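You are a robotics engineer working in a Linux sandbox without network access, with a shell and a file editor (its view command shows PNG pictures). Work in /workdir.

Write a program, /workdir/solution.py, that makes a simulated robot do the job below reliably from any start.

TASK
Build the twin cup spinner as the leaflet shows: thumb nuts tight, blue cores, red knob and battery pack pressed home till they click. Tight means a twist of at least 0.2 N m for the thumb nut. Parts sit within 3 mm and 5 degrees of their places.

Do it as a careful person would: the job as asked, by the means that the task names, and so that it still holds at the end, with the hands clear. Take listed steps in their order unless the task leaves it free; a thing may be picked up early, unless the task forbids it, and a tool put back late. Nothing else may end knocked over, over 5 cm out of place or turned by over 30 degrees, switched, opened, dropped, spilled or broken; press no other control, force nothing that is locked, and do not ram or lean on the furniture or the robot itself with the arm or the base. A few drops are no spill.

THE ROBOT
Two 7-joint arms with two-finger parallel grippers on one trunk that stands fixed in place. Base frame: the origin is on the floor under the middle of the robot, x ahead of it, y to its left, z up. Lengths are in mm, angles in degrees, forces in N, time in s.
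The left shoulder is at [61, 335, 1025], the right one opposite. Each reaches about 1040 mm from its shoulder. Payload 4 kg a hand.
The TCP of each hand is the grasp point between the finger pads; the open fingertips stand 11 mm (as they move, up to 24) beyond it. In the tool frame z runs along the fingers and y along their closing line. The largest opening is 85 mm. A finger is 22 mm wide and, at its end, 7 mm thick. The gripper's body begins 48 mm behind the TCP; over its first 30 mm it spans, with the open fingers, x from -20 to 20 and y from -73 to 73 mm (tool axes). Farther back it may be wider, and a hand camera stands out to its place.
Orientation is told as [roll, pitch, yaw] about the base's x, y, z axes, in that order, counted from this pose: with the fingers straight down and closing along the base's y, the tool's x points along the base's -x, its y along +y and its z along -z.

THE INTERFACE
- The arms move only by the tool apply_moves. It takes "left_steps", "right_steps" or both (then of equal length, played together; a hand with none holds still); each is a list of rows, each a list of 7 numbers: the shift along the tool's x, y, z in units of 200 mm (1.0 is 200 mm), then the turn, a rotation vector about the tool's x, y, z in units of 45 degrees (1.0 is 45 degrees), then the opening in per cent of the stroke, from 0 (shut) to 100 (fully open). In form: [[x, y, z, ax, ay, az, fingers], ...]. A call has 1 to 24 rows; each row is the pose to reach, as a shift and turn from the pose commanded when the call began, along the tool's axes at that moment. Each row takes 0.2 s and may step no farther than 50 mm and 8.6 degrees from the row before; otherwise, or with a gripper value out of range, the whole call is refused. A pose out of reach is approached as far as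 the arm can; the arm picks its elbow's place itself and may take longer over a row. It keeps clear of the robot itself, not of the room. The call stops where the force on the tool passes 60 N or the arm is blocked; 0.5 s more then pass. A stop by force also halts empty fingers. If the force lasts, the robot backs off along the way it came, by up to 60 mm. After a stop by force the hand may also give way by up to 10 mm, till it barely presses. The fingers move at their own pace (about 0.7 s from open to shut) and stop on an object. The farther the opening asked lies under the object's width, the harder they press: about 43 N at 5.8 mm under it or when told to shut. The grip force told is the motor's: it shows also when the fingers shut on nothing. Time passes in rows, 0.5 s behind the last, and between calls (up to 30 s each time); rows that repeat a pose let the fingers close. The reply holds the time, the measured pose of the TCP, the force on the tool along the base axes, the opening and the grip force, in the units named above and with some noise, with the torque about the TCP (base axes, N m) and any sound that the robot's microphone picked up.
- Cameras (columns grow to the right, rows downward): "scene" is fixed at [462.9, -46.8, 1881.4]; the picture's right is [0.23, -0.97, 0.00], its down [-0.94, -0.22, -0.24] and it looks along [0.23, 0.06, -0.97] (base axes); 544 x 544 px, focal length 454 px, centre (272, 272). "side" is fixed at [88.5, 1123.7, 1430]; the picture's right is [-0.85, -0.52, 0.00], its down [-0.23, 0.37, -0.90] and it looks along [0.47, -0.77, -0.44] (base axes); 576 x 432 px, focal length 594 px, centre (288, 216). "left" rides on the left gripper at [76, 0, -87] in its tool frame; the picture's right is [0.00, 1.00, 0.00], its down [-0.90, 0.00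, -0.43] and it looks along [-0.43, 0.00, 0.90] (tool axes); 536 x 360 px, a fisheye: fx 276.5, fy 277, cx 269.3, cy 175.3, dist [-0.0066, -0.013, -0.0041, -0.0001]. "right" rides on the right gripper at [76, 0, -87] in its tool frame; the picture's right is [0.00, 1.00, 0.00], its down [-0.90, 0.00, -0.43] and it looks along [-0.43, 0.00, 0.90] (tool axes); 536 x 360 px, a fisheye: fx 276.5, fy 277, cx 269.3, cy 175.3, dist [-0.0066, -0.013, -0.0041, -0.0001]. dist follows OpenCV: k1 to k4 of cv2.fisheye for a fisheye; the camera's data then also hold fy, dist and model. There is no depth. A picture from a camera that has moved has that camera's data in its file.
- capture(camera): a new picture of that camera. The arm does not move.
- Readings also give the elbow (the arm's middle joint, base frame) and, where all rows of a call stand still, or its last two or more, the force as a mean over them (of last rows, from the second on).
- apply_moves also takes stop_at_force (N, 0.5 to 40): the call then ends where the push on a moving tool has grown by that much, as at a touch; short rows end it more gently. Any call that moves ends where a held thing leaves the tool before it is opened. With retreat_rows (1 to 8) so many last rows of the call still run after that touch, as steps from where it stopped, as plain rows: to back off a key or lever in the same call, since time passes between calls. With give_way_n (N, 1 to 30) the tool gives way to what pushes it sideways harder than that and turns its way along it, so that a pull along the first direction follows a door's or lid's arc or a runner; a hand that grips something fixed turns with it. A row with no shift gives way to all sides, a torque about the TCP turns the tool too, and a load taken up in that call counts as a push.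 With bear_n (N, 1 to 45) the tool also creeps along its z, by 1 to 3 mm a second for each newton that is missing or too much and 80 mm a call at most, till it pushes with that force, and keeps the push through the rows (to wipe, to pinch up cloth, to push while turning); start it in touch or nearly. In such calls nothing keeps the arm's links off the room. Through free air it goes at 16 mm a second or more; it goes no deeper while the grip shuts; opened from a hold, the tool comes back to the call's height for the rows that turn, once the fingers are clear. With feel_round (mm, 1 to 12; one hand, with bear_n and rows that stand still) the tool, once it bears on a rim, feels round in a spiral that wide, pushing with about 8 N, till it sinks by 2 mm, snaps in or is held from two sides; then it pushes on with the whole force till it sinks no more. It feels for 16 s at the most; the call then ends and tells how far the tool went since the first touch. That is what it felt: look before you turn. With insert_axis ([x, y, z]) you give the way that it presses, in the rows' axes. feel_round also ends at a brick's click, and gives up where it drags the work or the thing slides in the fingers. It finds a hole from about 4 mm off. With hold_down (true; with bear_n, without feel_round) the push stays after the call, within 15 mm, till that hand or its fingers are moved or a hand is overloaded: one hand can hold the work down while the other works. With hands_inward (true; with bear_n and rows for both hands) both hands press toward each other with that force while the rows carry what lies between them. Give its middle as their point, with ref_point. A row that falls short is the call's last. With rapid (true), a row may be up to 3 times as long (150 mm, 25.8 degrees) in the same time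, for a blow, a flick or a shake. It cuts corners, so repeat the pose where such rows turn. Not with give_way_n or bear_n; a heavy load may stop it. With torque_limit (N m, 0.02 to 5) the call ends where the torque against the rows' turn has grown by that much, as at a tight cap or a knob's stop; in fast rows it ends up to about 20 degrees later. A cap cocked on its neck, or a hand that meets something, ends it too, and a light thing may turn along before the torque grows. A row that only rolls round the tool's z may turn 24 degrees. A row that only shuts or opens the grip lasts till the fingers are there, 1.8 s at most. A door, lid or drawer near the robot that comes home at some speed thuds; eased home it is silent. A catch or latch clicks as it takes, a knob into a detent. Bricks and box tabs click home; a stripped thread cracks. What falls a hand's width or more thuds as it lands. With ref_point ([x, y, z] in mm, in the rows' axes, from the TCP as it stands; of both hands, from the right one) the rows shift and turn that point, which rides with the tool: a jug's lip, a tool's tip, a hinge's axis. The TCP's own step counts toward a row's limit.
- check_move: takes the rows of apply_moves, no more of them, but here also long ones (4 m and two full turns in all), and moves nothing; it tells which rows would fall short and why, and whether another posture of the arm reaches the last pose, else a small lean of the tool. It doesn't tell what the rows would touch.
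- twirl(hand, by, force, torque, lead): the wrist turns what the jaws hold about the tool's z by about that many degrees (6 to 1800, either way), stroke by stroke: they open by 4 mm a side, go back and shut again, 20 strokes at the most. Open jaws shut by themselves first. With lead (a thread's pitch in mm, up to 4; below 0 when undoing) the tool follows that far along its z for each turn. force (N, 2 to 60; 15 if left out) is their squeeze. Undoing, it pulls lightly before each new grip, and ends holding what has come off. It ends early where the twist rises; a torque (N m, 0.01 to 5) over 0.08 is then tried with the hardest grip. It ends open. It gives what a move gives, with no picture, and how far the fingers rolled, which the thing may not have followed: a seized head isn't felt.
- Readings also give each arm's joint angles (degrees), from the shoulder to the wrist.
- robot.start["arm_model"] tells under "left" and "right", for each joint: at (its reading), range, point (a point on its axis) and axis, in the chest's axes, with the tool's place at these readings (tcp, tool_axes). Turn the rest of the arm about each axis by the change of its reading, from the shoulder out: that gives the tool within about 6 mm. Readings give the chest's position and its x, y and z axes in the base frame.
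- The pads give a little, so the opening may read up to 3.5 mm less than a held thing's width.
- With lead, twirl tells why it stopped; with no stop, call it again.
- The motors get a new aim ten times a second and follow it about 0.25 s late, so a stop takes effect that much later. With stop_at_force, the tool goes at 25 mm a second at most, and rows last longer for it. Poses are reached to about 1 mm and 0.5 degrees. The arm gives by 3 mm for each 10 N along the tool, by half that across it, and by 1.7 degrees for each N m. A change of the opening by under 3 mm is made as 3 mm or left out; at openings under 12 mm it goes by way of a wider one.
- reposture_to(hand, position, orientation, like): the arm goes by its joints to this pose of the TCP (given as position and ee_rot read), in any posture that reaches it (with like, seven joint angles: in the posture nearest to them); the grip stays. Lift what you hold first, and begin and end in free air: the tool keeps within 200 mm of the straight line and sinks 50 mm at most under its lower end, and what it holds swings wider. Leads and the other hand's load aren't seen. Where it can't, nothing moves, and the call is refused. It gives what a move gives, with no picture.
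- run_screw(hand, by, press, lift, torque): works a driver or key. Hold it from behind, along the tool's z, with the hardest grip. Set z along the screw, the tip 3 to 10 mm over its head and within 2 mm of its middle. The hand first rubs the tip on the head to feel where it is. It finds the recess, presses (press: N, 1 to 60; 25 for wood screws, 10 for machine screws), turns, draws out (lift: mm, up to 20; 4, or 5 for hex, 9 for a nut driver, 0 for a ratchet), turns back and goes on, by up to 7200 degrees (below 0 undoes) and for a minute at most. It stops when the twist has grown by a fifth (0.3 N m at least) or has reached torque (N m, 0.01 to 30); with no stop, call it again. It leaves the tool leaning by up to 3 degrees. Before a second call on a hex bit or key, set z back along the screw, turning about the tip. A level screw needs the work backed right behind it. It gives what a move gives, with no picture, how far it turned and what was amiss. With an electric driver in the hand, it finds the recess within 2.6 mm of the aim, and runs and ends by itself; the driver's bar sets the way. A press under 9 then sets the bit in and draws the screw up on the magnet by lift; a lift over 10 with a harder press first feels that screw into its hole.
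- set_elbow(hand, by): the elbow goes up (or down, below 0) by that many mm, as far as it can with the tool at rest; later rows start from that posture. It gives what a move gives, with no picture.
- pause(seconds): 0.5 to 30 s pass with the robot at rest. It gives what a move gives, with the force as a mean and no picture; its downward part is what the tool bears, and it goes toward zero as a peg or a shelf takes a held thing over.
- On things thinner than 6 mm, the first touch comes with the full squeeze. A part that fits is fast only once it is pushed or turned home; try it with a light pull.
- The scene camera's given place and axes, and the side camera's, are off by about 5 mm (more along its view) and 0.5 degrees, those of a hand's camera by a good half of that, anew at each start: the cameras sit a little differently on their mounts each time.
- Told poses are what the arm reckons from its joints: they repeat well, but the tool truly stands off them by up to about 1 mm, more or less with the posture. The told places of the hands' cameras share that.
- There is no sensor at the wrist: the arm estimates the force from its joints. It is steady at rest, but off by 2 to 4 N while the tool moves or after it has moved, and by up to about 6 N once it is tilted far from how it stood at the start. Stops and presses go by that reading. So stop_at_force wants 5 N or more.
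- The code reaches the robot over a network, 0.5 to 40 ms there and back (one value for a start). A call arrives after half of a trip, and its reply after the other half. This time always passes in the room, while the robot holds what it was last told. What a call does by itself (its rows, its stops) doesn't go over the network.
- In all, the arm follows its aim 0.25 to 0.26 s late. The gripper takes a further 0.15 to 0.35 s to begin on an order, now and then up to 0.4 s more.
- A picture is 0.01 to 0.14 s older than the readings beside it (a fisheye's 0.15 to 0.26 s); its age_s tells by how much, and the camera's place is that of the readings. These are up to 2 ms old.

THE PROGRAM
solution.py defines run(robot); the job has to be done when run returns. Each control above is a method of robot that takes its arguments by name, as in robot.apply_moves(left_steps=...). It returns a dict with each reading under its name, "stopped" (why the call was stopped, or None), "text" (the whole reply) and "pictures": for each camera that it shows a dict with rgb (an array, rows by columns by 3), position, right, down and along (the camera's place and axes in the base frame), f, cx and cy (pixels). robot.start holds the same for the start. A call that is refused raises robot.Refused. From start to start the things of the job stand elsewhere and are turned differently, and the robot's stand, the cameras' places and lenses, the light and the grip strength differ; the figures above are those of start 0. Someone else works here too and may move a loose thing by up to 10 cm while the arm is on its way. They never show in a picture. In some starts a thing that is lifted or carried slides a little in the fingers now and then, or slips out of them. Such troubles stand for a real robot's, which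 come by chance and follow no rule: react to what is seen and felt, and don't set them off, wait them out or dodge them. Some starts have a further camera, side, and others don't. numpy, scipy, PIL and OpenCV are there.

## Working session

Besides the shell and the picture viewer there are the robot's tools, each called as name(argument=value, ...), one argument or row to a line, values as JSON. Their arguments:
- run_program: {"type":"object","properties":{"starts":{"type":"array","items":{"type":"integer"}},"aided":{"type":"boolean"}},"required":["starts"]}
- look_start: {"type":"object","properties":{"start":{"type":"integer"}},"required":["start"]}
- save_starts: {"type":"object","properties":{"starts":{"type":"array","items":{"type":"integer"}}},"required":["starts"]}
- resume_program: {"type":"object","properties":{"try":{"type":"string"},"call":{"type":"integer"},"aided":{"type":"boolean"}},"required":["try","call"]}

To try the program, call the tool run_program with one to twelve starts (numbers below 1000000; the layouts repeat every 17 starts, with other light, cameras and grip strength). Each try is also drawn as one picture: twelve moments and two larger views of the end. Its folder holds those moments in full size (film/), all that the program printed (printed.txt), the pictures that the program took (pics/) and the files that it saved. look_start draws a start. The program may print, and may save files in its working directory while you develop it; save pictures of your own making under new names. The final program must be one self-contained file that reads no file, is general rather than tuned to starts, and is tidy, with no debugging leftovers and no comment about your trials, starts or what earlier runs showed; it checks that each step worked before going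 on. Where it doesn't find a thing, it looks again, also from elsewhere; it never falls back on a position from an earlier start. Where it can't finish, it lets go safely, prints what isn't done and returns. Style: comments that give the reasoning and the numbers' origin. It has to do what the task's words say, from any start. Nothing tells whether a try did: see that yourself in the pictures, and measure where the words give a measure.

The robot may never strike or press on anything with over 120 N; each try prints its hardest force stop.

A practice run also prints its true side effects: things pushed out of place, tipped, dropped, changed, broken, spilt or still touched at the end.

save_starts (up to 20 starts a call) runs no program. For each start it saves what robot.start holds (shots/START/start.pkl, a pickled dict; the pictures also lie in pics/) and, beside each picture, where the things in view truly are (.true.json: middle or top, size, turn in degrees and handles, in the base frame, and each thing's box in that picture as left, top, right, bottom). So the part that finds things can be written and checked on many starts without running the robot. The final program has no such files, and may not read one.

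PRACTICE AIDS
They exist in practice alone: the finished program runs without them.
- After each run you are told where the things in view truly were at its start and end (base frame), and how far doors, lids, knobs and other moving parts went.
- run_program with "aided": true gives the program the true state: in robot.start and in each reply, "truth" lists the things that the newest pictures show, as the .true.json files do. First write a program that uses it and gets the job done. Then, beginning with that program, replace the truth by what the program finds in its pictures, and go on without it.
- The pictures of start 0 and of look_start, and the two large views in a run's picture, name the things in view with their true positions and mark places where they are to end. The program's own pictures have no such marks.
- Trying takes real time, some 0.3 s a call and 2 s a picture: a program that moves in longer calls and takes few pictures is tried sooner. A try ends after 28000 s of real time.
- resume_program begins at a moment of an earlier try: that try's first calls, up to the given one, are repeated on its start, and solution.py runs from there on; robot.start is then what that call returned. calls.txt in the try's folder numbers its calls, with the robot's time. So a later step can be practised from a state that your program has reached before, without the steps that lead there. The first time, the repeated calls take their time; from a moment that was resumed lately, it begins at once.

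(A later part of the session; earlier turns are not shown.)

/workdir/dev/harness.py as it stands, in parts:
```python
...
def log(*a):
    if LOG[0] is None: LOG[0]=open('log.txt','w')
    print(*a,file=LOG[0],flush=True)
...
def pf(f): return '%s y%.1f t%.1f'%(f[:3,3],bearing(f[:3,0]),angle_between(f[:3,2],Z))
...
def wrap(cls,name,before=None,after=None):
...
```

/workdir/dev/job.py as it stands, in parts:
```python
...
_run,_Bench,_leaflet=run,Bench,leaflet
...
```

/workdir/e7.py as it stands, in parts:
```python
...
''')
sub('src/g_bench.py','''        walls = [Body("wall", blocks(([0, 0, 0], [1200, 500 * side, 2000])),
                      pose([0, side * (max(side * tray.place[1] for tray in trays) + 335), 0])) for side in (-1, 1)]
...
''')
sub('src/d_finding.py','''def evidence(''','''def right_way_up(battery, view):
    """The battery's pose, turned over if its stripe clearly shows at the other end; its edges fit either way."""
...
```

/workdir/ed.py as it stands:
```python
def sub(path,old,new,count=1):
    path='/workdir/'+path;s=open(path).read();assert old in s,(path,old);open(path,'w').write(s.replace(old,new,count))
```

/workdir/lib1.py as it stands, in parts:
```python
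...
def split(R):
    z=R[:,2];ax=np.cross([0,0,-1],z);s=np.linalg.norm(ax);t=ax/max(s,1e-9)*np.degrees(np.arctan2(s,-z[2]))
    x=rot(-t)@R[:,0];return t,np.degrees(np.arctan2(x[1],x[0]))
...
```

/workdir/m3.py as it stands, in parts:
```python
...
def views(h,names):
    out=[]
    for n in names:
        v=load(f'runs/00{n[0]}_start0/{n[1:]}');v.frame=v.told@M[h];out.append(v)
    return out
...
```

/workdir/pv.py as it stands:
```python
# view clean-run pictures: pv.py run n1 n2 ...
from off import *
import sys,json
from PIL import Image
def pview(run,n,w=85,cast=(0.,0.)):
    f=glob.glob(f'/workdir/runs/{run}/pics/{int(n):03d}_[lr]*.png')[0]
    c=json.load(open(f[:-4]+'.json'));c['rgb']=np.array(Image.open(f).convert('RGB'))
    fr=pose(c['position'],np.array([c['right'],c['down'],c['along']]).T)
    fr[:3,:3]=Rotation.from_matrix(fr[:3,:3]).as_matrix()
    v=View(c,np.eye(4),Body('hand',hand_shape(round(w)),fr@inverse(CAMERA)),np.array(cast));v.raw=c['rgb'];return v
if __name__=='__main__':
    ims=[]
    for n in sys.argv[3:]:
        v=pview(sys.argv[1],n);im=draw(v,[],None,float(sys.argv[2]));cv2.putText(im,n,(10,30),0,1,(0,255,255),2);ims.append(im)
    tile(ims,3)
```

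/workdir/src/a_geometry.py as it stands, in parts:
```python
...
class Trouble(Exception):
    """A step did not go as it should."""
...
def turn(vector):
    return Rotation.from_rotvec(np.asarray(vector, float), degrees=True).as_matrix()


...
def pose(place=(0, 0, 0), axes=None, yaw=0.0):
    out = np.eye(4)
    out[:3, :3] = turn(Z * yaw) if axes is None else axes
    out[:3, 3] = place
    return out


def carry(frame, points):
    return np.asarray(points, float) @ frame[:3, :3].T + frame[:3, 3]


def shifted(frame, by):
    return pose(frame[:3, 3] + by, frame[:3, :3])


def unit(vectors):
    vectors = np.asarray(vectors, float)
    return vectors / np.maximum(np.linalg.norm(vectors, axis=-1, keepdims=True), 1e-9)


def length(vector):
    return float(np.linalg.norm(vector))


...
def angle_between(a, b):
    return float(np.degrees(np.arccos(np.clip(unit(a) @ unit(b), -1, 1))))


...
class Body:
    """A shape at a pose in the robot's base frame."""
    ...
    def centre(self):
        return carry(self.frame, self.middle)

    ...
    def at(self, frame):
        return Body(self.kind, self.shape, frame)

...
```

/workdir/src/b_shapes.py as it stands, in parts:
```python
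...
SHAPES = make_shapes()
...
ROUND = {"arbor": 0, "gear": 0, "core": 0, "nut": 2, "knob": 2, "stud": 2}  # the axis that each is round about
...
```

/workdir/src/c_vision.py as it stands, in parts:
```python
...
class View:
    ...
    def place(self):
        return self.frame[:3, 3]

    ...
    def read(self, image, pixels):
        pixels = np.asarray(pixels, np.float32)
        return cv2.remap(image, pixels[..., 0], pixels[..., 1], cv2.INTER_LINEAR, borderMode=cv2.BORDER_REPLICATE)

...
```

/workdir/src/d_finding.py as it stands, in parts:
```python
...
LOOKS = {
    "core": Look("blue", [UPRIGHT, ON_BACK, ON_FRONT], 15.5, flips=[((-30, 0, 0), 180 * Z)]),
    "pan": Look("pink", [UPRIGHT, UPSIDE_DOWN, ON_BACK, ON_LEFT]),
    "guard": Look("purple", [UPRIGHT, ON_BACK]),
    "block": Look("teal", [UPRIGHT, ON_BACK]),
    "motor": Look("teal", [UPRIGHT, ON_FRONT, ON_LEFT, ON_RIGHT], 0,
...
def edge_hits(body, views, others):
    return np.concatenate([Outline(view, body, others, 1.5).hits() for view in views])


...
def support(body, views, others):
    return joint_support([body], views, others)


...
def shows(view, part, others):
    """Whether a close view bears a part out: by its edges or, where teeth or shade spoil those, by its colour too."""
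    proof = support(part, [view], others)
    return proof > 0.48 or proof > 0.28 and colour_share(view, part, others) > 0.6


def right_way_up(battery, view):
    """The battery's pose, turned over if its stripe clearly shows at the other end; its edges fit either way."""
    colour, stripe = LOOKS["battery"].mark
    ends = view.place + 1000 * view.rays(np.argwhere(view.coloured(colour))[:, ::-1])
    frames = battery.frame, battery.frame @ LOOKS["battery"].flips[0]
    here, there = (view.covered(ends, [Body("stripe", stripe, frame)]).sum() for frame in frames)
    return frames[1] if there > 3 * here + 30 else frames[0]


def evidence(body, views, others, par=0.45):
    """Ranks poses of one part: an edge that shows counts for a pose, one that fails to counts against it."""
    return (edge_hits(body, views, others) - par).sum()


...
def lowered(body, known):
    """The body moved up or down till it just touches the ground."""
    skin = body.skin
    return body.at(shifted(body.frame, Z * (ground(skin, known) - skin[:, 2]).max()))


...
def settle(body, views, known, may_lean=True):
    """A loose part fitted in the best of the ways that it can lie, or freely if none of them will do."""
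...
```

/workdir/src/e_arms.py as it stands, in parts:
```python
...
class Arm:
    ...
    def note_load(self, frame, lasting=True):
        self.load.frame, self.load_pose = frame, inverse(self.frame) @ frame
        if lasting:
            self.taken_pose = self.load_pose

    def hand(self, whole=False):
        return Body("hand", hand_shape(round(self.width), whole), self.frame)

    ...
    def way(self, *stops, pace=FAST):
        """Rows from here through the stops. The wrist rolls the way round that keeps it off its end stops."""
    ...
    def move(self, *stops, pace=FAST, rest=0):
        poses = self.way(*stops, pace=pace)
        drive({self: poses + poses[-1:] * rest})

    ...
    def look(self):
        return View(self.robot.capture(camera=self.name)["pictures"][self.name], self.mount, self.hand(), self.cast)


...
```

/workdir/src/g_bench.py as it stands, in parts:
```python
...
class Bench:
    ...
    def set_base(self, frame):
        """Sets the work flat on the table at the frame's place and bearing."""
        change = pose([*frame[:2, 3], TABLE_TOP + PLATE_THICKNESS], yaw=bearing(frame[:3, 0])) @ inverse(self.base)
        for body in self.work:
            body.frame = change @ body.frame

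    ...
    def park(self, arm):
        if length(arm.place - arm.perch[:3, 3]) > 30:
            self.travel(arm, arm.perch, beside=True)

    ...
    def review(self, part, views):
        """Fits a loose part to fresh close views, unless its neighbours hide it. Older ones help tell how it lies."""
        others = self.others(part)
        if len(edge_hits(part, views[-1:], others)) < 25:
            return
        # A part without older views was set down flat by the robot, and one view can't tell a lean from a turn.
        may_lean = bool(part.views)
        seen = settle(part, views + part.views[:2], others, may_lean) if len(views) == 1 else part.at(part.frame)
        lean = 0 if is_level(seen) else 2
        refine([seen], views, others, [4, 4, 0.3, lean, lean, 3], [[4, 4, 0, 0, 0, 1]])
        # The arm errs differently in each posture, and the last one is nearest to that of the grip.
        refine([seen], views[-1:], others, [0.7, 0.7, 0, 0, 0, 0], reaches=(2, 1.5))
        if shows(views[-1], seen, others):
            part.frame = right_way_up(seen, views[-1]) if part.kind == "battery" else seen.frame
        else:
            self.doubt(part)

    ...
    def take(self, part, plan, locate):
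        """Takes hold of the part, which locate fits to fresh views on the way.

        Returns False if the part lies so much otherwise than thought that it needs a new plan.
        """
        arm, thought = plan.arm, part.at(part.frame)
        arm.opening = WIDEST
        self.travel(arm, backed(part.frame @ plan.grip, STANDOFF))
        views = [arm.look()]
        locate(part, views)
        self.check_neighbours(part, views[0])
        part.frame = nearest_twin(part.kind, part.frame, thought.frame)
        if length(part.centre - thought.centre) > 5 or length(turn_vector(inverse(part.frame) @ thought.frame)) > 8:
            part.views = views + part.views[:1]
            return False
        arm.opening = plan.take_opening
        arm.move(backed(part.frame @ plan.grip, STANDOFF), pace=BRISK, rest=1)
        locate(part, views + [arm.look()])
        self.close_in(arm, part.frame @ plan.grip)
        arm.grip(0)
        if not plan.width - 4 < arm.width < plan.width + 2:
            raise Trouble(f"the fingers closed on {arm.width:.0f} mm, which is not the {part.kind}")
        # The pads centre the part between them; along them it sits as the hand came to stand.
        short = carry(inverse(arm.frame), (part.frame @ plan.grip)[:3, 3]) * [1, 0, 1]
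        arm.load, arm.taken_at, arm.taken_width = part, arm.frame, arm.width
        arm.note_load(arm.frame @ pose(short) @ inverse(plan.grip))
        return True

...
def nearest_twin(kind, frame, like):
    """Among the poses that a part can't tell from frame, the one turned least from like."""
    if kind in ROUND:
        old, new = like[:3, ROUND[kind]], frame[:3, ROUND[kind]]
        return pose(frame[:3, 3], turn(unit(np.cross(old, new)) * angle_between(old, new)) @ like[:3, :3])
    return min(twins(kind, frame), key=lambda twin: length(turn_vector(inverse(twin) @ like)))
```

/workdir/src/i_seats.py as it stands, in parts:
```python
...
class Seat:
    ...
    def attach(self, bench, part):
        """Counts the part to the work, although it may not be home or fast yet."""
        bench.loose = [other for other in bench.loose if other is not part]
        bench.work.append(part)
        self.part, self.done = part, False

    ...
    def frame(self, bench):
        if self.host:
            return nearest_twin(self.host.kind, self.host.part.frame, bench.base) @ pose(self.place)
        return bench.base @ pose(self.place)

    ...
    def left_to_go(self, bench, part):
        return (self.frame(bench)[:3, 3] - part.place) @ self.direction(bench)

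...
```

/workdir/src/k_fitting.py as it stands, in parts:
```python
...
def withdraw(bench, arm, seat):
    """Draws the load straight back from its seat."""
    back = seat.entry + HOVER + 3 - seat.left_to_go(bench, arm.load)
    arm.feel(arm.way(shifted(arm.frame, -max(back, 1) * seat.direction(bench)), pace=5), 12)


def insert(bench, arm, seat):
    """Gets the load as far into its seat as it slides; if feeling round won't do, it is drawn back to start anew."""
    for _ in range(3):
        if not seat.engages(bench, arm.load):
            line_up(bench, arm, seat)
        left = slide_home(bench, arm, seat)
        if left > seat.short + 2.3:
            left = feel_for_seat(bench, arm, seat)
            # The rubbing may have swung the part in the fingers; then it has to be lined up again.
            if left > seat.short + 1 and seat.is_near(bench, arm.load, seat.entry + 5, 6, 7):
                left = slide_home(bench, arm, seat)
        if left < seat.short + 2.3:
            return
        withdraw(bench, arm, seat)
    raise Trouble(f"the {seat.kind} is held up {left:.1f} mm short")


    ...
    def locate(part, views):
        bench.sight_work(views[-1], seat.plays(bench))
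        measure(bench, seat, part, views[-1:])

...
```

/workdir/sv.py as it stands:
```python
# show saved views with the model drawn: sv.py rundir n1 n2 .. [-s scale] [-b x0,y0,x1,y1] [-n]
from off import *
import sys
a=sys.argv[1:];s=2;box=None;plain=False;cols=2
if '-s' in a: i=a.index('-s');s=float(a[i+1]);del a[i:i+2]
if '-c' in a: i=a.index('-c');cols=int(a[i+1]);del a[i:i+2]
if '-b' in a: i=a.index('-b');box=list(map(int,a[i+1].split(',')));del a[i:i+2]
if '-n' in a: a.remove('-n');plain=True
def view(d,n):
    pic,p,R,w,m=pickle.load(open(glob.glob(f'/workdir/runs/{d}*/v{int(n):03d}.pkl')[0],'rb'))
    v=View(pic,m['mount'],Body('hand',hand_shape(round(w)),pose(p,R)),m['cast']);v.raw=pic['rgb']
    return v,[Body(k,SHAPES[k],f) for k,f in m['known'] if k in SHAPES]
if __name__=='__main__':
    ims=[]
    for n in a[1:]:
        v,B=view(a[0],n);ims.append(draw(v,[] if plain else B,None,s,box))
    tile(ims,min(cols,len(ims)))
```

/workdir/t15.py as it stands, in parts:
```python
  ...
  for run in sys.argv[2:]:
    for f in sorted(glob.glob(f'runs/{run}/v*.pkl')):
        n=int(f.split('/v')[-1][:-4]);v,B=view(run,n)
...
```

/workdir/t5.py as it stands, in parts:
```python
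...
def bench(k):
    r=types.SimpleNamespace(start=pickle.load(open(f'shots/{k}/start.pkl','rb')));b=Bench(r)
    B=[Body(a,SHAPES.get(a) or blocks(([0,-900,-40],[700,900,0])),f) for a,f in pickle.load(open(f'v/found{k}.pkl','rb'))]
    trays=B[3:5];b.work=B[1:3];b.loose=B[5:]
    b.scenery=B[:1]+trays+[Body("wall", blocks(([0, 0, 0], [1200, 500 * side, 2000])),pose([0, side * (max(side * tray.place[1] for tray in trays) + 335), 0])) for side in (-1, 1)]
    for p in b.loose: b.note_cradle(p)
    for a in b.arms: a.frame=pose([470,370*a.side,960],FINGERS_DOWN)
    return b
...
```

View /workdir/runs/046_start36/film.png

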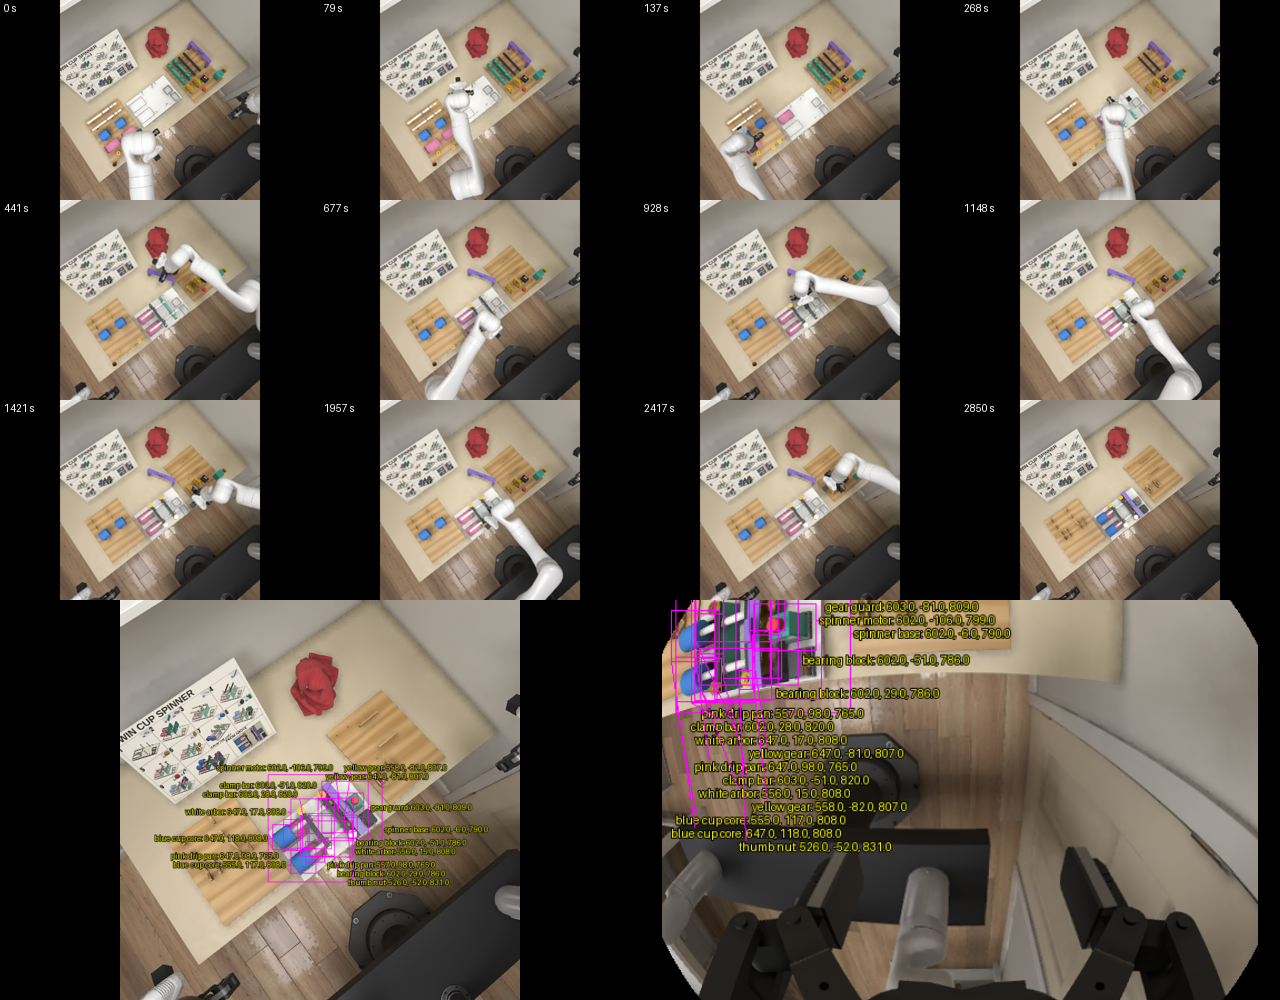

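```bash
cd /workdir; grep -n -A3 "^def unit\|^def angle_between" src/a_geometry.py; cat dev/job.py; cat build.py; ls dev; cat > /tmp/e.py <<'E'
from ed import sub
sub('src/d_finding.py','''def right_way_up(battery, view):
    """The battery's pose, turned over if its stripe clearly shows at the other end; its edges fit either way."""
''','''def by_hub(part, view, others, may_lean):
    """A nut or knob, turned over if a close view clearly says so. From afar little but its head shows.

    The wrong way round wins by 2 edge samples at the most, and the right one mostly by 8 to 25.
    """
    both = [settle(part.at(part.frame @ flip), [view], others, may_lean)
            for flip in [np.eye(4)] + LOOKS[part.kind].flips]
    return both[1] if evidence(both[1], [view], others) > evidence(both[0], [view], others) + 5 else part


def by_stripe(battery, view):
    """The battery's pose, turned over if its stripe clearly shows at the other end; its edges fit either way."""
''')
sub('src/g_bench.py','''        seen = settle(part, views + part.views[:2], others, may_lean) if len(views) == 1 else part.at(part.frame)
''','''        seen = by_hub(part, views[-1], others, may_lean) if part.kind in ("nut", "knob") else part
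        seen = settle(seen, views + part.views[:2], others, may_lean) if len(views) == 1 else seen.at(seen.frame)
''')
sub('src/g_bench.py','right_way_up(seen, views[-1])','by_stripe(seen, views[-1])')
sub('src/g_bench.py','''        locate(part, views + [arm.look()])
''','''        locate(part, views + [arm.look()])
        if part.frame[:3, 2] @ thought.frame[:3, 2] < 0:  # Only the nearer view has shown which way round it is.
            return False
''')
sub('src/g_bench.py','''        return pose(frame[:3, 3], turn(unit(np.cross(old, new)) * angle_between(old, new)) @ like[:3, :3])
''','''        across = np.cross(old, new) + 1e-6 * like[:3, ROUND[kind] - 1]  # The small term serves for a half turn.
        return pose(frame[:3, 3], turn(unit(across) * angle_between(old, new)) @ like[:3, :3])
''')
sub('src/k_fitting.py','''    insert(bench, arm, seat)
    if seat.kind == "core":
''','''    insert(bench, arm, seat)
    if seat.kind == "nut" and seat.left_to_go(bench, part) < seat.short - 3.7:
        withdraw(bench, arm, seat)
        arm.note_load(part.frame @ LOOKS["nut"].flips[0])
        raise Trouble("a nut slid down its stud without meeting the thread, so it must be upside down")
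    if seat.kind == "core":
''')
E
PYTHONPATH=.:$PYTHONPATH python3 /tmp/e.py; awk 'length>120' src/*.py
```

```text
52:def unit(vectors):
53-    vectors = np.asarray(vectors, float)
54-    return vectors / np.maximum(np.linalg.norm(vectors, axis=-1, keepdims=True), 1e-9)
55-
--
65:def angle_between(a, b):
66-    return float(np.degrees(np.arccos(np.clip(unit(a) @ unit(b), -1, 1))))
67-
68-
# args: state path or -, then options
_run,_Bench,_leaflet=run,Bench,leaflet
def run(robot):
    global JOB,SEATS,Bench,leaflet
    spy=Spy(robot);b=JOB=_Bench(spy);SEATS=_leaflet();Bench=lambda r:b;leaflet=lambda:SEATS
    def done(pre,r,t,b,s):
        if s.done: save_state(b,str(SEATS.index(s)))
    for f in ('fit_part','tighten'): wrap(None,f,lambda b,s:log('--- seat',SEATS.index(s),s.kind),done)
    wrap(None,'bring_base',None,lambda *a:save_state(b,'base'))
    wrap(None,'take_stock',lambda *a:log('--- stock'),lambda *a:save_state(b,'stock%d'%spy.n))
    wrap(None,'free_hands',lambda *a:log('--- SETBACK',sys.exc_info()[1],'@',' '.join(f.name for f in traceback.extract_tb(sys.exc_info()[2]) if f.name not in ('g','run'))))
    try:
        if ARGS[0]!='-':
            load_state(b,'/workdir/runs/'+ARGS[0])
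            if 'stock' not in ARGS:
                b.take_posture=lambda:b.__dict__.pop('take_posture');ts=take_stock
                globals()['take_stock']=lambda *a:globals().update(take_stock=ts)
        _run(spy)
    except Exception: log(traceback.format_exc());print(traceback.format_exc())
# python3 build.py            -> final solution.py
# python3 build.py dev/x.py   -> sources + dev harness + that script (defines run)
import glob,sys
src=''.join(open(f).read() for f in sorted(glob.glob('/workdir/src/[a-z]_*.py')))
if len(sys.argv)>1:
    src+='\n\n'+open('/workdir/dev/harness.py').read()+'\nARGS=%r\n'%sys.argv[2:]+open(sys.argv[1]).read()
compile(src,'solution.py','exec');open('/workdir/solution.py','w').write(src);print(len(src.splitlines()),'lines')
base.py
drop.py
elbow.py
harness.py
job.py
job_drop.py
nut.py
nut2.py
survey.py
tr.py
```

```bash
cd /workdir; sed -i 's/seat.short - 3.7/seat.short - 3.5/' src/k_fitting.py; cat dev/harness.py; for r in 045_start33 045_start34 045_start35 041_start30 041_start31 041_start32 036_start27 036_start28 036_start29; do awk '/--- seat/{k=$NF} k=="nut" && /slide_home/{printf "%s ", $NF}' runs/$r/log.txt; echo; done
```

```text
import pickle,time,os,traceback,sys
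np.set_printoptions(precision=2,suppress=True,linewidth=220)
LOG=[None]
def log(*a):
    if LOG[0] is None: LOG[0]=open('log.txt','w')
    print(*a,file=LOG[0],flush=True)
class Spy:
    def __init__(s,r): s.r=r;s.start=r.start;s.Refused=r.Refused;s.n=0;s.t=0;s.t0=time.time()
    def __getattr__(s,name):
        def call(**k):
            try: o=getattr(s.r,name)(**k)
            except s.Refused as e: log('REFUSED',name,e);raise
            s.n+=1;s.t=o.get('time',s.t)
            if name=='capture': return o
            hs=[h for h in ('left','right') if h+'_steps' in k or k.get('hand')==h]
            opt=' '.join(f'{a}={b}' for a,b in k.items() if not a.endswith('_steps') and not isinstance(b,list) and a!='hand').replace('stop_at_force','stop')
            for h in hs:
                if h+'_position' in o: log(f'  #{s.n} t{s.t:.0f} {name if name!="apply_moves" else len(k[h+"_steps"])} {h[0]}',opt or '',*o[h+'_position'],'|',*o[h+'_ee_rot'],'F',*o[h+'_wrist_force'],'w',o[h+'_gripper_width'],*(['G',o[h+'_grasp_force'],'Tz',o[h+'_wrist_torque'][2],'j7',o[h+'_joint angles'][6]] if 'torque_limit' in k else []),*(['J',*o[h+'_joint angles']] if name=='twirl' or 'hand out of' in o['text'] else []),(o['stopped'] or '').replace("the commanded pose now lies on the row's line, as far along as the tool got",'').replace('the force on the tool changed by as much as was asked','FORCE'))
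            extra=[l for l in o['text'].split('\n') if l and l.split(':')[0] not in o or l.startswith('sound')]
            extra+=[f'{a}: {b}' for a,b in o.items() if a not in s.start and a not in ('pictures',)]
            extra=[e for e in extra if 'so far' not in e and 'joints allow' not in e and 'mean force' not in e and e!=o.get('stopped')]
            if extra: log('     >>',extra)
            return o
        return call
NV=[0]
_look=Arm.look
def look(s):
    pic=s.robot.capture(camera=s.name)['pictures'][s.name];NV[0]+=1
    v=View(pic,s.mount,s.hand(),s.cast);v.n=NV[0]
    J=globals().get('JOB')
    pickle.dump((pic,s.frame[:3,3],s.frame[:3,:3],s.width,dict(arm=s.name,mount=s.mount,cast=s.cast,known=[(b.kind,b.frame) for b in J.known] if J else [])),open('v%03d.pkl'%NV[0],'wb'))
    log('  view',NV[0],s.name)
    return v
Arm.look=look
_look2=Arm.look
def look2(s):
    v=_look2(s);v.path=os.path.abspath('v%03d.pkl'%NV[0]);return v
Arm.look=look2
def pf(f): return '%s y%.1f t%.1f'%(f[:3,3],bearing(f[:3,0]),angle_between(f[:3,2],Z))
def save_state(b,tag):
    def body(x): return (x.kind,x.frame,[k for k,c in CRADLES.items() if c is x.shape] or (x.low,x.high),[(v.path,v.frame,v.cast) for v in x.views])
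    st=dict(n=b.robot.n,clutter=b.clutter,seats=[b.work.index(s.part) if s.part in b.work else None for s in globals().get('SEATS',[])],scenery=[body(x) for x in b.scenery],work=[body(x) for x in b.work],loose=[body(x) for x in b.loose],arms=[(a.mount,a.cast,a.opening) for a in b.arms])
    pickle.dump(st,open(f'state_{tag}.pkl','wb'));log(f'=== STATE {tag} call {b.robot.n} t {b.robot.t:.0f} real {time.time()-b.robot.t0:.0f}')
def load_state(b,path):
    st=pickle.load(open(path,'rb'));cache={}
    def view(p,f,c):
        if p not in cache:
            pic,pp,R,w,_=pickle.load(open(p,'rb'));v=View(pic,np.eye(4),Body('hand',hand_shape(round(w)),pose(pp,R)),c);v.frame=f;v.path=p;cache[p]=v
        return cache[p]
    def body(k,f,sh,vs):
        x=Body(k,SHAPES[k] if k in SHAPES else CRADLES[sh[0]] if k=='cradle' else blocks(sh),f);x.views=[view(*v) for v in vs];return x
    b.scenery,b.work,b.loose=([body(*x) for x in st[k]] for k in ('scenery','work','loose'));b.calibrated=True
    for a,(m,c,o) in zip(b.arms,st['arms']): a.mount,a.cast,a.opening=m,c,o
    b.robot.n=st['n'];b.clutter=st.get('clutter',b.clutter)
    for s,i in zip(globals().get('SEATS',[]),st.get('seats',[])): s.part=None if i is None else b.work[i];s.done=i is not None
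def wrap(cls,name,before=None,after=None):
    f=getattr(cls,name) if cls else globals()[name]
    def g(*a,**k):
        pre=before(*a,**k) if before else None;t=time.process_time()
        try: r=f(*a,**k)
        except Trouble as e: log('TROUBLE in',name,e);raise
        if after: after(pre,r,time.process_time()-t,*a,**k)
        return r
    if cls: setattr(cls,name,g)
    else: globals()[name]=g
def dif(a,b): d=inverse(a)@b;return '%s %s'%(d[:3,3],turn_vector(d))
def sup(bs,v,b):
    h=np.concatenate([edge_hits(x,[v],b.known) for x in bs]);return '%.2f/%d'%(h.sum()/(len(h)+8),len(h))
wrap(Bench,'review',lambda b,p,v:p.frame,lambda pre,r,t,b,p,v:log('review',p.kind,pf(p.frame),'moved',dif(pre,p.frame),sup([p],v[-1],b),'%.1fs'%t))
wrap(Bench,'sight_work',lambda b,v,*a:b.base,lambda pre,r,t,b,v,*a:log('work',pf(b.base),'moved',dif(pre,b.base),sup(b.work,v,b),'%.1fs'%t))
wrap(Bench,'sight_load',lambda b,a,v:a.load_pose,lambda pre,r,t,b,a,v:log('load',a.load.kind,'moved (tool axes)',a.load_pose[:3,3]-pre[:3,3],turn_vector(a.load_pose@inverse(pre)),sup([a.load],v,b),'%.1fs'%t))
wrap(Bench,'find_loose',None,lambda pre,r,t,b,*a,**k:log('survey %.0fs base'%t,pf(b.base),*['\n   %s %s'%(p.kind,pf(p.frame)) for p in b.loose]))
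def show_plan(pre,p,t,part,*a,**k):
    if p is None: log('plan',part.kind,'NONE %.1fs'%t);return
    f=lambda g:'lean %.0f roll %.0f far %.0f'%(length(lean_and_roll(g)[0]),lean_and_roll(g)[1],p.arm.posture(g)[0])
    log('plan',part.kind,p.arm.name,'cost %.1f w %.1f open %.0f/%.0f'%(p.cost,p.width,p.take_opening,p.release_opening),'at',carry(p.grip,Z*tip_reach(p.width)),'|',f(part.frame@p.grip),'|',f(p.goal@p.grip),'%.1fs'%t)
wrap(None,'plan_carry',None,show_plan)
wrap(None,'base_path',None,lambda pre,r,t,b,g:log('base path',len(r),'lift',max(f[2,3] for f in r)-756.3,'to',pf(r[-1]),'%.1fs'%t))
wrap(None,'plan_base_grips',None,lambda pre,r,t,b,path:log('base grips',r and [(a.name,g[:3,3],[(round(length(lean_and_roll(e@g)[0])),round(lean_and_roll(e@g)[1]),round(float(a.posture(e@g)[0]))) for e in (path[0],path[-1])]) for a,(g,w) in r.items()],'%.1fs'%t))
ALL=[s.kind for s in leaflet()]

wrap(None,'measure',None,lambda pre,r,t,b,s,p,v:log('measure',s.kind,'left %.2f'%r,dif(s.in_line(b,p,r),p.frame),sup([p],v[-1],b)))
wrap(None,'sight',None,lambda pre,r,t,b,a,s:log('sight',s.kind,'left %.2f'%r,dif(s.in_line(b,a.load,r),a.load.frame),*(['host',dif(s.host.in_line(b,s.host.part),s.host.part.frame)] if s.host else [])))

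def _harder(pre,r,t,b,s,hands,**how):
    if 'harder' in ARGS:
        play({h:[h.frame]*8 for h in hands},bear_n=42,**how);play({h:[h.frame]*8 for h in hands},bear_n=3,**how)
wrap(None,'press_home',None,_harder)
sight_work 
```

```bash
cd /workdir; export OMP_NUM_THREADS=1; for r in 045_start33 045_start34 045_start35 041_start30 041_start31 041_start32 036_start27 036_start28 036_start29; do grep "^sight nut" runs/$r/log.txt | awk '$4<12{printf "%s ", $4}'; echo; done
cat > t17.py <<'E'
from pv import *
import sv,sys
# false flips with the final function
bad=tot=0
for run in sys.argv[1:]:
    for f in sorted(glob.glob(f'runs/{run}/v*.pkl')):
        n=int(f.split('/v')[-1][:-4]);v,B=sv.view(run,n)
        for b in B:
            if b.kind in ('nut','knob') and b.centre[2]<775 and length(b.centre-v.place)<340:
                loc=carry(inverse(v.hand.frame),b.centre)
                if np.hypot(loc[0],loc[1])>75 or loc[2]<25: continue
                O=[o for o in B if o is not b]
                if len(edge_hits(b,[v],O))<25: continue
                tot+=1
                if by_hub(b,v,O,True) is not b: bad+=1;print('FLIP',run,n,b.kind,b.frame[2,2])
                w=lowered(b.at(b.frame@LOOKS[b.kind].flips[0]),O)
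                if by_hub(w,v,O,True) is w: print('missed',run,n,b.kind,'d %.0f'%length(b.centre-v.place),'%.2f'%support(b,[v],O))
print(bad,tot)
a=pose([1,2,3]);b=pose([0,0,0],turn(180*X));print(nearest_twin('nut',b,a),nearest_twin('nut',a,a),nearest_twin('gear',pose(yaw=180),a))
E
python3 t17.py 045_start33 045_start34 045_start35 041_start30 034_start24 034_start25 > /tmp/a.txt & python3 t17.py 041_start31 041_start32 036_start27 036_start28 036_start29 034_start26 033_start19 | head -30; wait; cat /tmp/a.txt
```

```text
5.94 6.03 5.60 5.73 
6.11 6.24 6.36 6.45 
6.63 6.32 6.37 6.39 
6.33 6.09 6.18 6.27 
5.75 6.25 6.41 5.77 
5.87 5.53 5.80 7.35 
6.44 6.89 6.87 5.91 
6.10 6.21 6.10 5.89 
6.31 6.84 6.06 6.02 
missed 036_start28 68 nut d 296 0.45
missed 036_start29 88 nut d 159 0.49
missed 034_start26 25 nut d 206 0.48
missed 034_start26 118 nut d 167 0.39
missed 034_start26 171 knob d 194 0.49
missed 033_start19 134 knob d 207 0.67
0 143
[[-1.  0.  0.  0.]
 [ 0.  1. -0.  0.]
 [-0.  0. -1.  0.]
 [ 0.  0.  0.  1.]] [[1. 0. 0. 1.]
 [0. 1. 0. 2.]
 [0. 0. 1. 3.]
 [0. 0. 0. 1.]] [[-0.86  0.29  0.43  0.  ]
 [ 0.29 -0.43  0.86  0.  ]
 [ 0.43  0.86  0.29  0.  ]
 [ 0.    0.    0.    1.  ]]
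missed 045_start34 23 nut d 207 0.71
missed 034_start24 28 knob d 295 0.52
missed 034_start24 38 nut d 215 0.25
missed 034_start24 278 knob d 293 0.76
0 158
[[-1.  0.  0.  0.]
 [ 0.  1. -0.  0.]
 [-0.  0. -1.  0.]
 [ 0.  0.  0.  1.]] [[1. 0. 0. 1.]
 [0. 1. 0. 2.]
 [0. 0. 1. 3.]
 [0. 0. 0. 1.]] [[-0.86  0.29  0.43  0.  ]
 [ 0.29 -0.43  0.86  0.  ]
 [ 0.43  0.86  0.29  0.  ]
 [ 0.    0.    0.    1.  ]]
```

```bash
cd /workdir; cat > /tmp/e.py <<'E'
from ed import sub
sub('src/g_bench.py','''        old, new = like[:3, ROUND[kind]], frame[:3, ROUND[kind]]
        across = np.cross(old, new) + 1e-6 * like[:3, ROUND[kind] - 1]  # The small term serves for a half turn.
''','''        old, new = like[:3, ROUND[kind]], frame[:3, ROUND[kind]]
        across = np.cross(old, new) + 1e-6 * like[:3, 1]  # The small term gives a half turn its axis.
''')
E
PYTHONPATH=.:$PYTHONPATH python3 /tmp/e.py
cat > dev/flip.py <<'E'
exec(open('/workdir/dev/job.py').read().replace("        _run(spy)","        prepare(b);_run(spy)"))
class Enough(BaseException): pass
_run2=run
def run(robot):
    try: _run2(robot)
    except Enough: print('enough')
def prepare(b):
    b.set_base(pose([602,-6,0],yaw=-90))
    for s in SEATS[:11]:
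        s.attach(b,Body(s.kind,SHAPES[s.kind],s.frame(b)));s.done=True
    for a in b.arms: a.move(shifted(a.frame,Z*max(1000-a.place[2],1)))
    for a in b.arms: b.park(a)
    hub,bd,count=by_hub,build,[0]
    def build2(bench,seats):
        count[0]+=1
        nut=[p for p in bench.loose if p.kind=='nut'][0];log('NUT believed',pf(nut.frame))
        if count[0]<=2 and nut.frame[2,2]<0: nut.frame=lowered(nut.at(nut.frame@LOOKS['nut'].flips[0]),bench.known).frame
        globals()['by_hub']=hub if count[0]>1 else (lambda p,*a:p)
        bd(bench,seats)
    globals()['build']=build2
    def stop(pre,r,t,b,s):
        if s.done: raise Enough()
    wrap(None,'tighten',None,stop)
E
python3 build.py dev/flip.py -; sed -n 505,519p runs/046_start36/calls.txt
```

```text
2608 lines
505 1040.2 s apply_moves
506 1041.7 s apply_moves
507 1041.7 s capture
508 1043.8 s apply_moves
509 1046.5 s apply_moves
510 1047.7 s apply_moves
511 1048.6 s apply_moves
512 1050.1 s apply_moves
513 1057.4 s set_elbow
514 1058.7 s apply_moves
515 1060.3 s apply_moves
516 1063.4 s apply_moves
517 1064.5 s apply_moves
518 1064.5 s capture
519 1066.3 s apply_moves
```

resume_program(
  try="046_start36",
  call=517,
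)

```text
start 36: the program ran to its end; ended at 1528 s after 253 calls; force stops 0; side effects: none; picture: runs/047_start36/film.png
truly, at the start (base frame, mm): spinner base middle [702.0, -13.0, 790.0], turned -89.0 degrees; pink drip pan middle [628.0, 370.0, 757.0], turned -90.0 degrees; bearing block middle [752.0, -237.0, 778.0], turned -87.0 degrees; clamp bar middle [758.0, -337.0, 762.0], turned -87.0 degrees; white arbor middle [783.0, 305.0, 771.0], turned -114.0 degrees; yellow gear middle [618.0, -251.0, 796.0], turned 96.0 degrees; pink drip pan middle [628.0, 240.0, 757.0], turned -90.0 degrees; bearing block middle [755.0, -287.0, 778.0], turned -87.0 degrees; clamp bar middle [760.0, -383.0, 762.0], turned -87.0 degrees; white arbor middle [838.0, 305.0, 771.0], turned -111.0 degrees; yellow gear middle [621.0, -316.0, 796.0], turned 96.0 degrees; spinner motor middle [575.0, -471.0, 791.0], turned 90.0 degrees; gear guard middle [765.0, -441.0, 801.0], turned -87.0 degrees; blue cup core middle [708.0, 365.0, 792.0], turned 144.0 degrees; blue cup core middle [708.0, 245.0, 792.0], turned 137.0 degrees; thumb nut middle [530.0, 425.0, 751.0], turned -131.0 degrees
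truly, at the end (base frame, mm): spinner base middle [602.0, -6.0, 790.0], turned -90.0 degrees; pink drip pan middle [557.0, 98.0, 765.0], turned -89.0 degrees; bearing block middle [602.0, 29.0, 786.0], turned -90.0 degrees; clamp bar middle [602.0, 28.0, 820.0], turned -90.0 degrees; white arbor middle [647.0, 18.0, 808.0], turned 1.0 degrees; yellow gear middle [618.0, -251.0, 796.0], turned 14.0 degrees; pink drip pan middle [647.0, 98.0, 765.0], turned -90.0 degrees; bearing block middle [602.0, -51.0, 786.0], turned -89.0 degrees; clamp bar middle [603.0, -51.0, 820.0], turned -89.0 degrees; white arbor middle [556.0, 16.0, 808.0], turned 1.0 degrees; yellow gear middle [621.0, -316.0, 796.0], turned 96.0 degrees; spinner motor middle [907.0, -366.0, 781.0], turned -177.0 degrees; gear guard middle [793.0, -143.0, 793.0], turned -60.0 degrees; blue cup core middle [710.0, 365.0, 792.0], turned -179.0 degrees; blue cup core middle [711.0, 245.0, 792.0], turned -179.0 degrees; thumb nut middle [676.0, -132.0, 763.0], turned 16.0 degrees
Setback: the nut is not where it was seen
Setback: the nut is not where it was seen
Setback: the nut is not where it was seen
Setback: no grip on the nut serves
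Setback: no grip on the nut serves
Setback: no grip on the nut serves
Setback: no grip on the nut serves
Not done: nut, gear, gear, core, core, battery, motor, knob, guard
```

```bash
cd /workdir; grep -v "^  #\|^  view\|^     >>" runs/047_start36/log.txt | cut -c1-190 | awk '/^plan .* NONE/{n++; next} {if(n) print "   (" n " plans NONE)"; n=0; print}' | head -150
```

```text
--- stock
measure pan left 0.16 [0.23 0.42 0.  ] [-0.06  0.01 -0.19] 0.79/76
measure pan left 0.07 [-0.91  0.85  0.  ] [-0.38  0.01  0.3 ] 0.83/90
measure block left 0.01 [-0.55  0.03  0.  ] [ 0.15  0.86 -0.  ] 0.82/92
measure block left 0.03 [0.12 0.06 0.  ] [ 0.03 -0.26  0.14] 0.81/108
measure arbor left 0.02 [-0.41  0.47 -0.  ] [-0.   -0.2   0.14] 0.63/141
measure arbor left -0.03 [ 0.82 -0.58  0.  ] [ 0.   -0.01  0.23] 0.81/155
measure bar left -0.05 [ 0.68 -0.02  0.  ] [-0.04 -0.03 -0.08] 0.84/117
measure bar left 0.05 [-0.23  0.18  0.  ] [-0.03 -0.12  0.2 ] 0.83/133
measure nut left 0.02 [ 0.09 -0.18  0.  ] [ 0.05 -0.03  0.  ] 0.77/61
measure nut left -0.07 [-0.01 -0.1   0.  ] [-0.01  0.04  0.  ] 0.84/90
measure nut left -0.02 [ 0.11 -0.11  0.  ] [0.05 0.04 0.  ] 0.83/90
survey 18s base [602.61  -5.67 756.3 ] y-89.6 t0.0 
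   core [711.38 215.64 791.21] y-89.9 t0.0 
   core [711.13 335.45 791.62] y-89.8 t0.0 
   guard [ 793.7  -143.14  740.56] y120.0 t0.0 
   motor [ 574.74 -454.05  748.05] y89.2 t0.0 
   gear [ 617.69 -239.04  795.76] y-87.4 t0.0 
   gear [ 621.11 -303.5   795.75] y-86.7 t0.0 
   battery [ 609.85 -357.89  763.96] y149.2 t90.0 
   knob [ 558.95 -325.58  748.09] y-17.2 t0.0 
   nut [ 553.83 -491.57  758.84] y66.1 t138.0
=== STATE stock33 call 33 t 1103 real 86
NUT believed [ 553.83 -491.57  758.84] y66.1 t138.0
--- seat 11 nut
   (2 plans NONE)
plan nut right cost 3.5 w 25.3 open 39/33 at [-2.58 -0.94  4.24] | lean 12 roll -86 far 556 | lean 30 roll -10 far 445 1.7s
plan motor right cost 0.9 w 41.6 open 56/50 at [ 0.7   0.   48.03] | lean 5 roll -91 far 543 | lean 5 roll -90 far 666 0.1s
review motor [ 574.12 -456.22  747.68] y89.4 t0.0 moved [-2.18  0.58 -0.37] [-0.   -0.    0.26] 0.77/221 0.2s
TROUBLE in fit_part the nut is not where it was seen
--- SETBACK the nut is not where it was seen @ build2 build fit_part fetch take check_neighbours doubt
--- stock
measure pan left -0.08 [0.2  0.76 0.  ] [-0.   -0.17  0.04] 0.78/68
measure pan left 0.09 [-1.15  0.56  0.  ] [-0.12 -0.11  0.26] 0.83/114
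measure block left 0.07 [-0.58  0.05  0.  ] [ 0.04  0.76 -0.08] 0.82/94
measure block left 0.04 [0.17 0.14 0.  ] [-0.04 -0.28  0.16] 0.60/36
measure arbor left -0.06 [-0.6   0.54  0.  ] [0.   0.03 0.25] 0.69/161
measure arbor left -0.04 [ 0.79 -0.53  0.  ] [-0.   -0.02  0.18] 0.79/176
measure bar left -0.00 [ 0.61 -0.02  0.  ] [-0.1   0.01 -0.08] 0.59/38
measure bar left 0.02 [-0.38  0.28  0.  ] [-0.04 -0.1   0.2 ] 0.83/129
measure nut left -0.00 [-0.08 -0.15 -0.  ] [0.01 0.02 0.  ] 0.82/89
measure nut left -0.02 [-0.09 -0.11  0.  ] [-0.03  0.09  0.  ] 0.81/91
measure nut left -0.02 [ 0.01 -0.09 -0.  ] [0.02 0.05 0.  ] 0.70/88
TROUBLE in measure the nut is not seen in its place
TROUBLE in measure the nut is not seen in its place
TROUBLE in measure the nut is not seen in its place
TROUBLE in measure the nut is not seen in its place
survey 8s base [602.4   -6.04 756.3 ] y-89.6 t0.0 
   core [711.29 214.85 790.92] y-90.0 t0.0 
   core [711.1  334.83 791.5 ] y-89.9 t0.0 
   guard [ 793.74 -143.68  740.27] y119.9 t0.0 
   motor [ 574.48 -454.99  747.66] y89.6 t0.0 
   gear [ 617.75 -239.79  795.64] y-87.2 t0.0 
   gear [ 620.88 -304.54  795.78] y-87.2 t0.0 
   battery [ 609.5  -358.3   764.15] y141.2 t90.0 
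   knob [ 558.86 -326.33  748.16] y-17.2 t0.0 
   nut [ 572.57 -486.46  812.84] y138.1 t87.2
=== STATE stock65 call 65 t 1167 real 187
NUT believed [ 572.57 -486.46  812.84] y138.1 t87.2
--- seat 11 nut
   (4 plans NONE)
plan nut right cost 0.6 w 25.3 open 39/33 at [-5.5  0.   9. ] | lean 6 roll 19 far 524 | lean 6 roll 19 far 525 0.0s
plan motor right cost 1.9 w 41.6 open 56/50 at [ 0.7   0.   48.03] | lean 5 roll -90 far 544 | lean 5 roll 90 far 682 0.1s
review motor [ 575.06 -454.73  748.07] y89.6 t0.0 moved [ 0.27 -0.58  0.4 ] [-0.   -0.    0.01] 0.77/216 0.2s
review motor [ 575.   -454.95  748.26] y89.5 t0.0 moved [-0.22  0.06  0.19] [-0.   -0.   -0.03] 0.78/207 0.1s
load motor moved (tool axes) [-0.17 -0.12 -0.08] [ 0.01  0.01 -0.09] 0.67/171 0.1s
   (1 plans NONE)
plan nut right cost 0.7 w 25.3 open 39/33 at [-5.42 -0.96  9.  ] | lean 6 roll 19 far 557 | lean 6 roll 19 far 558 0.0s
   (15 plans NONE)
plan nut right cost 15.0 w 25.3 open 39/33 at [ 0.33 -0.19  9.32] | lean 49 roll 5 far 669 | lean 50 roll 90 far 712 0.3s
plan nut left cost 2.0 w 25.3 open 39/33 at [0.23 0.13 7.52] | lean 10 roll -30 far 692 | lean 10 roll -50 far 565 0.6s
plan nut right cost 12.9 w 25.3 open 39/33 at [ 0.36 -0.13  9.32] | lean 44 roll 9 far 679 | lean 50 roll 10 far 558 0.2s
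plan nut left cost 1.2 w 25.3 open 39/33 at [-0.   0.   5.5] | lean 0 roll -20 far 523 | lean 0 roll -50 far 621 2.1s
   (1 plans NONE)
plan nut right cost 12.7 w 25.3 open 39/33 at [ 0.36 -0.13  9.32] | lean 44 roll 9 far 679 | lean 50 roll 10 far 575 0.3s
plan nut left cost 1.2 w 25.3 open 39/33 at [-0.   0.   5.5] | lean 0 roll -20 far 558 | lean 0 roll -50 far 621 2.3s
   (3 plans NONE)
plan nut right cost 15.0 w 25.3 open 39/33 at [-4.93  0.87 12.63] | lean 40 roll 13 far 696 | lean 50 roll 20 far 569 0.3s
plan nut left cost 1.2 w 25.3 open 39/33 at [-0.   0.   5.5] | lean 0 roll -20 far 593 | lean 0 roll -50 far 621 2.4s
TROUBLE in review the nut is not where it was seen
TROUBLE in fit_part the nut is not where it was seen
--- SETBACK the nut is not where it was seen @ build2 build fit_part fetch take review doubt
--- stock
measure pan left 0.20 [0.35 0.51 0.  ] [-0.09 -0.02 -0.13] 0.75/94
measure pan left 0.04 [-0.93  0.26  0.  ] [0.03 0.05 0.39] 0.77/57
measure block left 0.05 [-0.6  -0.18  0.  ] [-0.01  0.87  0.17] 0.82/71
measure block left 0.02 [ 0.12 -0.02  0.  ] [-0.02 -0.33  0.03] 0.87/88
measure arbor left 0.01 [-0.36  0.4  -0.  ] [-0.    0.03  0.16] 0.79/111
measure arbor left 0.02 [-0.47 -0.54 -0.  ] [-0.    0.02  0.23] 0.80/148
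measure bar left -0.02 [ 0.56 -0.04 -0.  ] [-0.1  -0.02  0.07] 0.84/114
measure bar left 0.01 [-0.32  0.24  0.  ] [-0.07 -0.03  0.16] 0.84/133
measure nut left 0.06 [ 0.09 -0.11  0.  ] [ 0.04 -0.01  0.  ] 0.79/88
measure nut left -0.03 [ 0.02 -0.11 -0.  ] [-0.05 -0.03  0.  ] 0.79/89
measure nut left 0.05 [-0.02 -0.11 -0.  ] [0.01 0.03 0.  ] 0.82/87
TROUBLE in measure the nut is not seen in its place
TROUBLE in measure the nut is not seen in its place
TROUBLE in measure the nut is not seen in its place
TROUBLE in measure the nut is not seen in its place
survey 1s base [602.69  -6.   756.3 ] y-89.6 t0.0 
   core [711.36 215.09 791.2 ] y-90.0 t0.0 
   core [711.23 335.19 791.54] y-89.8 t0.0 
   guard [ 793.54 -143.32  740.72] y120.0 t0.0 
   motor [ 732.88 -435.62  747.9 ] y-90.1 t0.0 
   gear [ 617.76 -239.29  795.63] y-87.0 t0.0 
   gear [ 621.01 -304.13  795.74] y-86.2 t0.0 
   battery [ 609.84 -358.22  764.14] y135.8 t90.0 
   knob [ 559.26 -326.06  748.15] y-17.2 t0.0 
   nut [ 740.73 -431.12  748.  ] y138.6 t0.0
=== STATE stock114 call 114 t 1269 real 332
NUT believed [ 740.73 -431.12  748.  ] y138.6 t0.0
--- seat 11 nut
   (2 plans NONE)
plan nut right cost 1.2 w 25.3 open 39/33 at [0.  0.  5.5] | lean 0 roll 19 far 689 | lean 0 roll 60 far 563 0.7s
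plan motor right cost 1.9 w 41.6 open 56/50 at [ 2.07  0.   48.27] | lean 15 roll -90 far 678 | lean 15 roll -30 far 692 0.0s
review motor [ 732.77 -435.32  748.27] y-90.5 t0.0 moved [-0.3  -0.11  0.37] [ 0.   -0.   -0.35] 0.75/174 0.1s
review motor [ 732.74 -435.39  748.38] y-90.4 t0.0 moved [ 0.07 -0.03  0.11] [ 0.   -0.    0.12] 0.70/172 0.1s
load motor moved (tool axes) [ 0.62 -0.11  0.2 ] [ 0.08  0.26 -0.07] 0.72/126 0.1s
plan nut right cost 1.2 w 25.3 open 39/33 at [ 0.  -0.   5.5] | lean 0 roll -41 far 689 | lean 0 roll 0 far 563 1.2s
TROUBLE in review the nut is not where it was seen
TROUBLE in fit_part the nut is not where it was seen
--- SETBACK the nut is not where it was seen @ build2 build fit_part fetch take review doubt
--- stock
measure pan left 0.10 [0.09 0.7  0.  ] [-0.01 -0.18  0.2 ] 0.78/74
measure pan left 0.07 [-0.98  0.27  0.  ] [0.05 0.09 0.25] 0.83/102
measure block left -0.03 [-0.66  0.02  0.  ] [-0.06  0.85 -0.12] 0.72/68
measure block left 0.07 [0.18 0.07 0.  ] [-0.11 -0.31  0.13] 0.78/65
measure arbor left -0.09 [-0.55  0.44  0.  ] [0.   0.09 0.28] 0.78/169
measure arbor left -0.06 [ 0.88 -0.54  0.  ] [0.   0.03 0.17] 0.80/159
measure bar left 0.01 [0.66 0.04 0.  ] [-0.04 -0.04 -0.2 ] 0.66/28
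measure bar left 0.00 [-0.2   0.38  0.  ] [ 0.01 -0.08  0.27] 0.81/130
measure nut left -0.00 [ 0.06 -0.16 -0.  ] [0.01 0.03 0.  ] 0.79/87
measure nut left -0.03 [-0.01  0.06 -0.  ] [ 0.02 -0.04 -0.  ] 0.75/91
measure nut left -0.02 [ 0.07 -0.09  0.  ] [ 0.07 -0.03 -0.  ] 0.77/91
TROUBLE in measure the nut is not seen in its place
TROUBLE in measure the nut is not seen in its place
TROUBLE in measure the nut is not seen in its place
TROUBLE in measure the nut is not seen in its place
survey 14s base [602.7   -6.01 756.3 ] y-89.5 t0.0 
   core [711.47 215.25 791.25] y-89.8 t0.0 
   core [711.09 335.12 791.46] y-89.9 t0.0 
   guard [ 794.01 -143.32  740.28] y120.1 t0.0 
   gear [ 618.05 -239.49  795.5 ] y-87.0 t0.0 
   gear [ 621.65 -304.69  795.62] y-87.5 t0.0 
   battery [ 610.17 -358.05  764.32] y135.2 t90.0 
   knob [ 559.37 -326.26  748.18] y-17.2 t0.0 
   motor [ 870.49 -344.3   768.05] y-6.9 t95.3 
   nut [ 892.17 -371.28  739.98] y-13.9 t0.0
=== STATE stock162 call 162 t 1346 real 464
NUT believed [ 892.17 -371.28  739.98] y-13.9 t0.0
--- seat 11 nut
```

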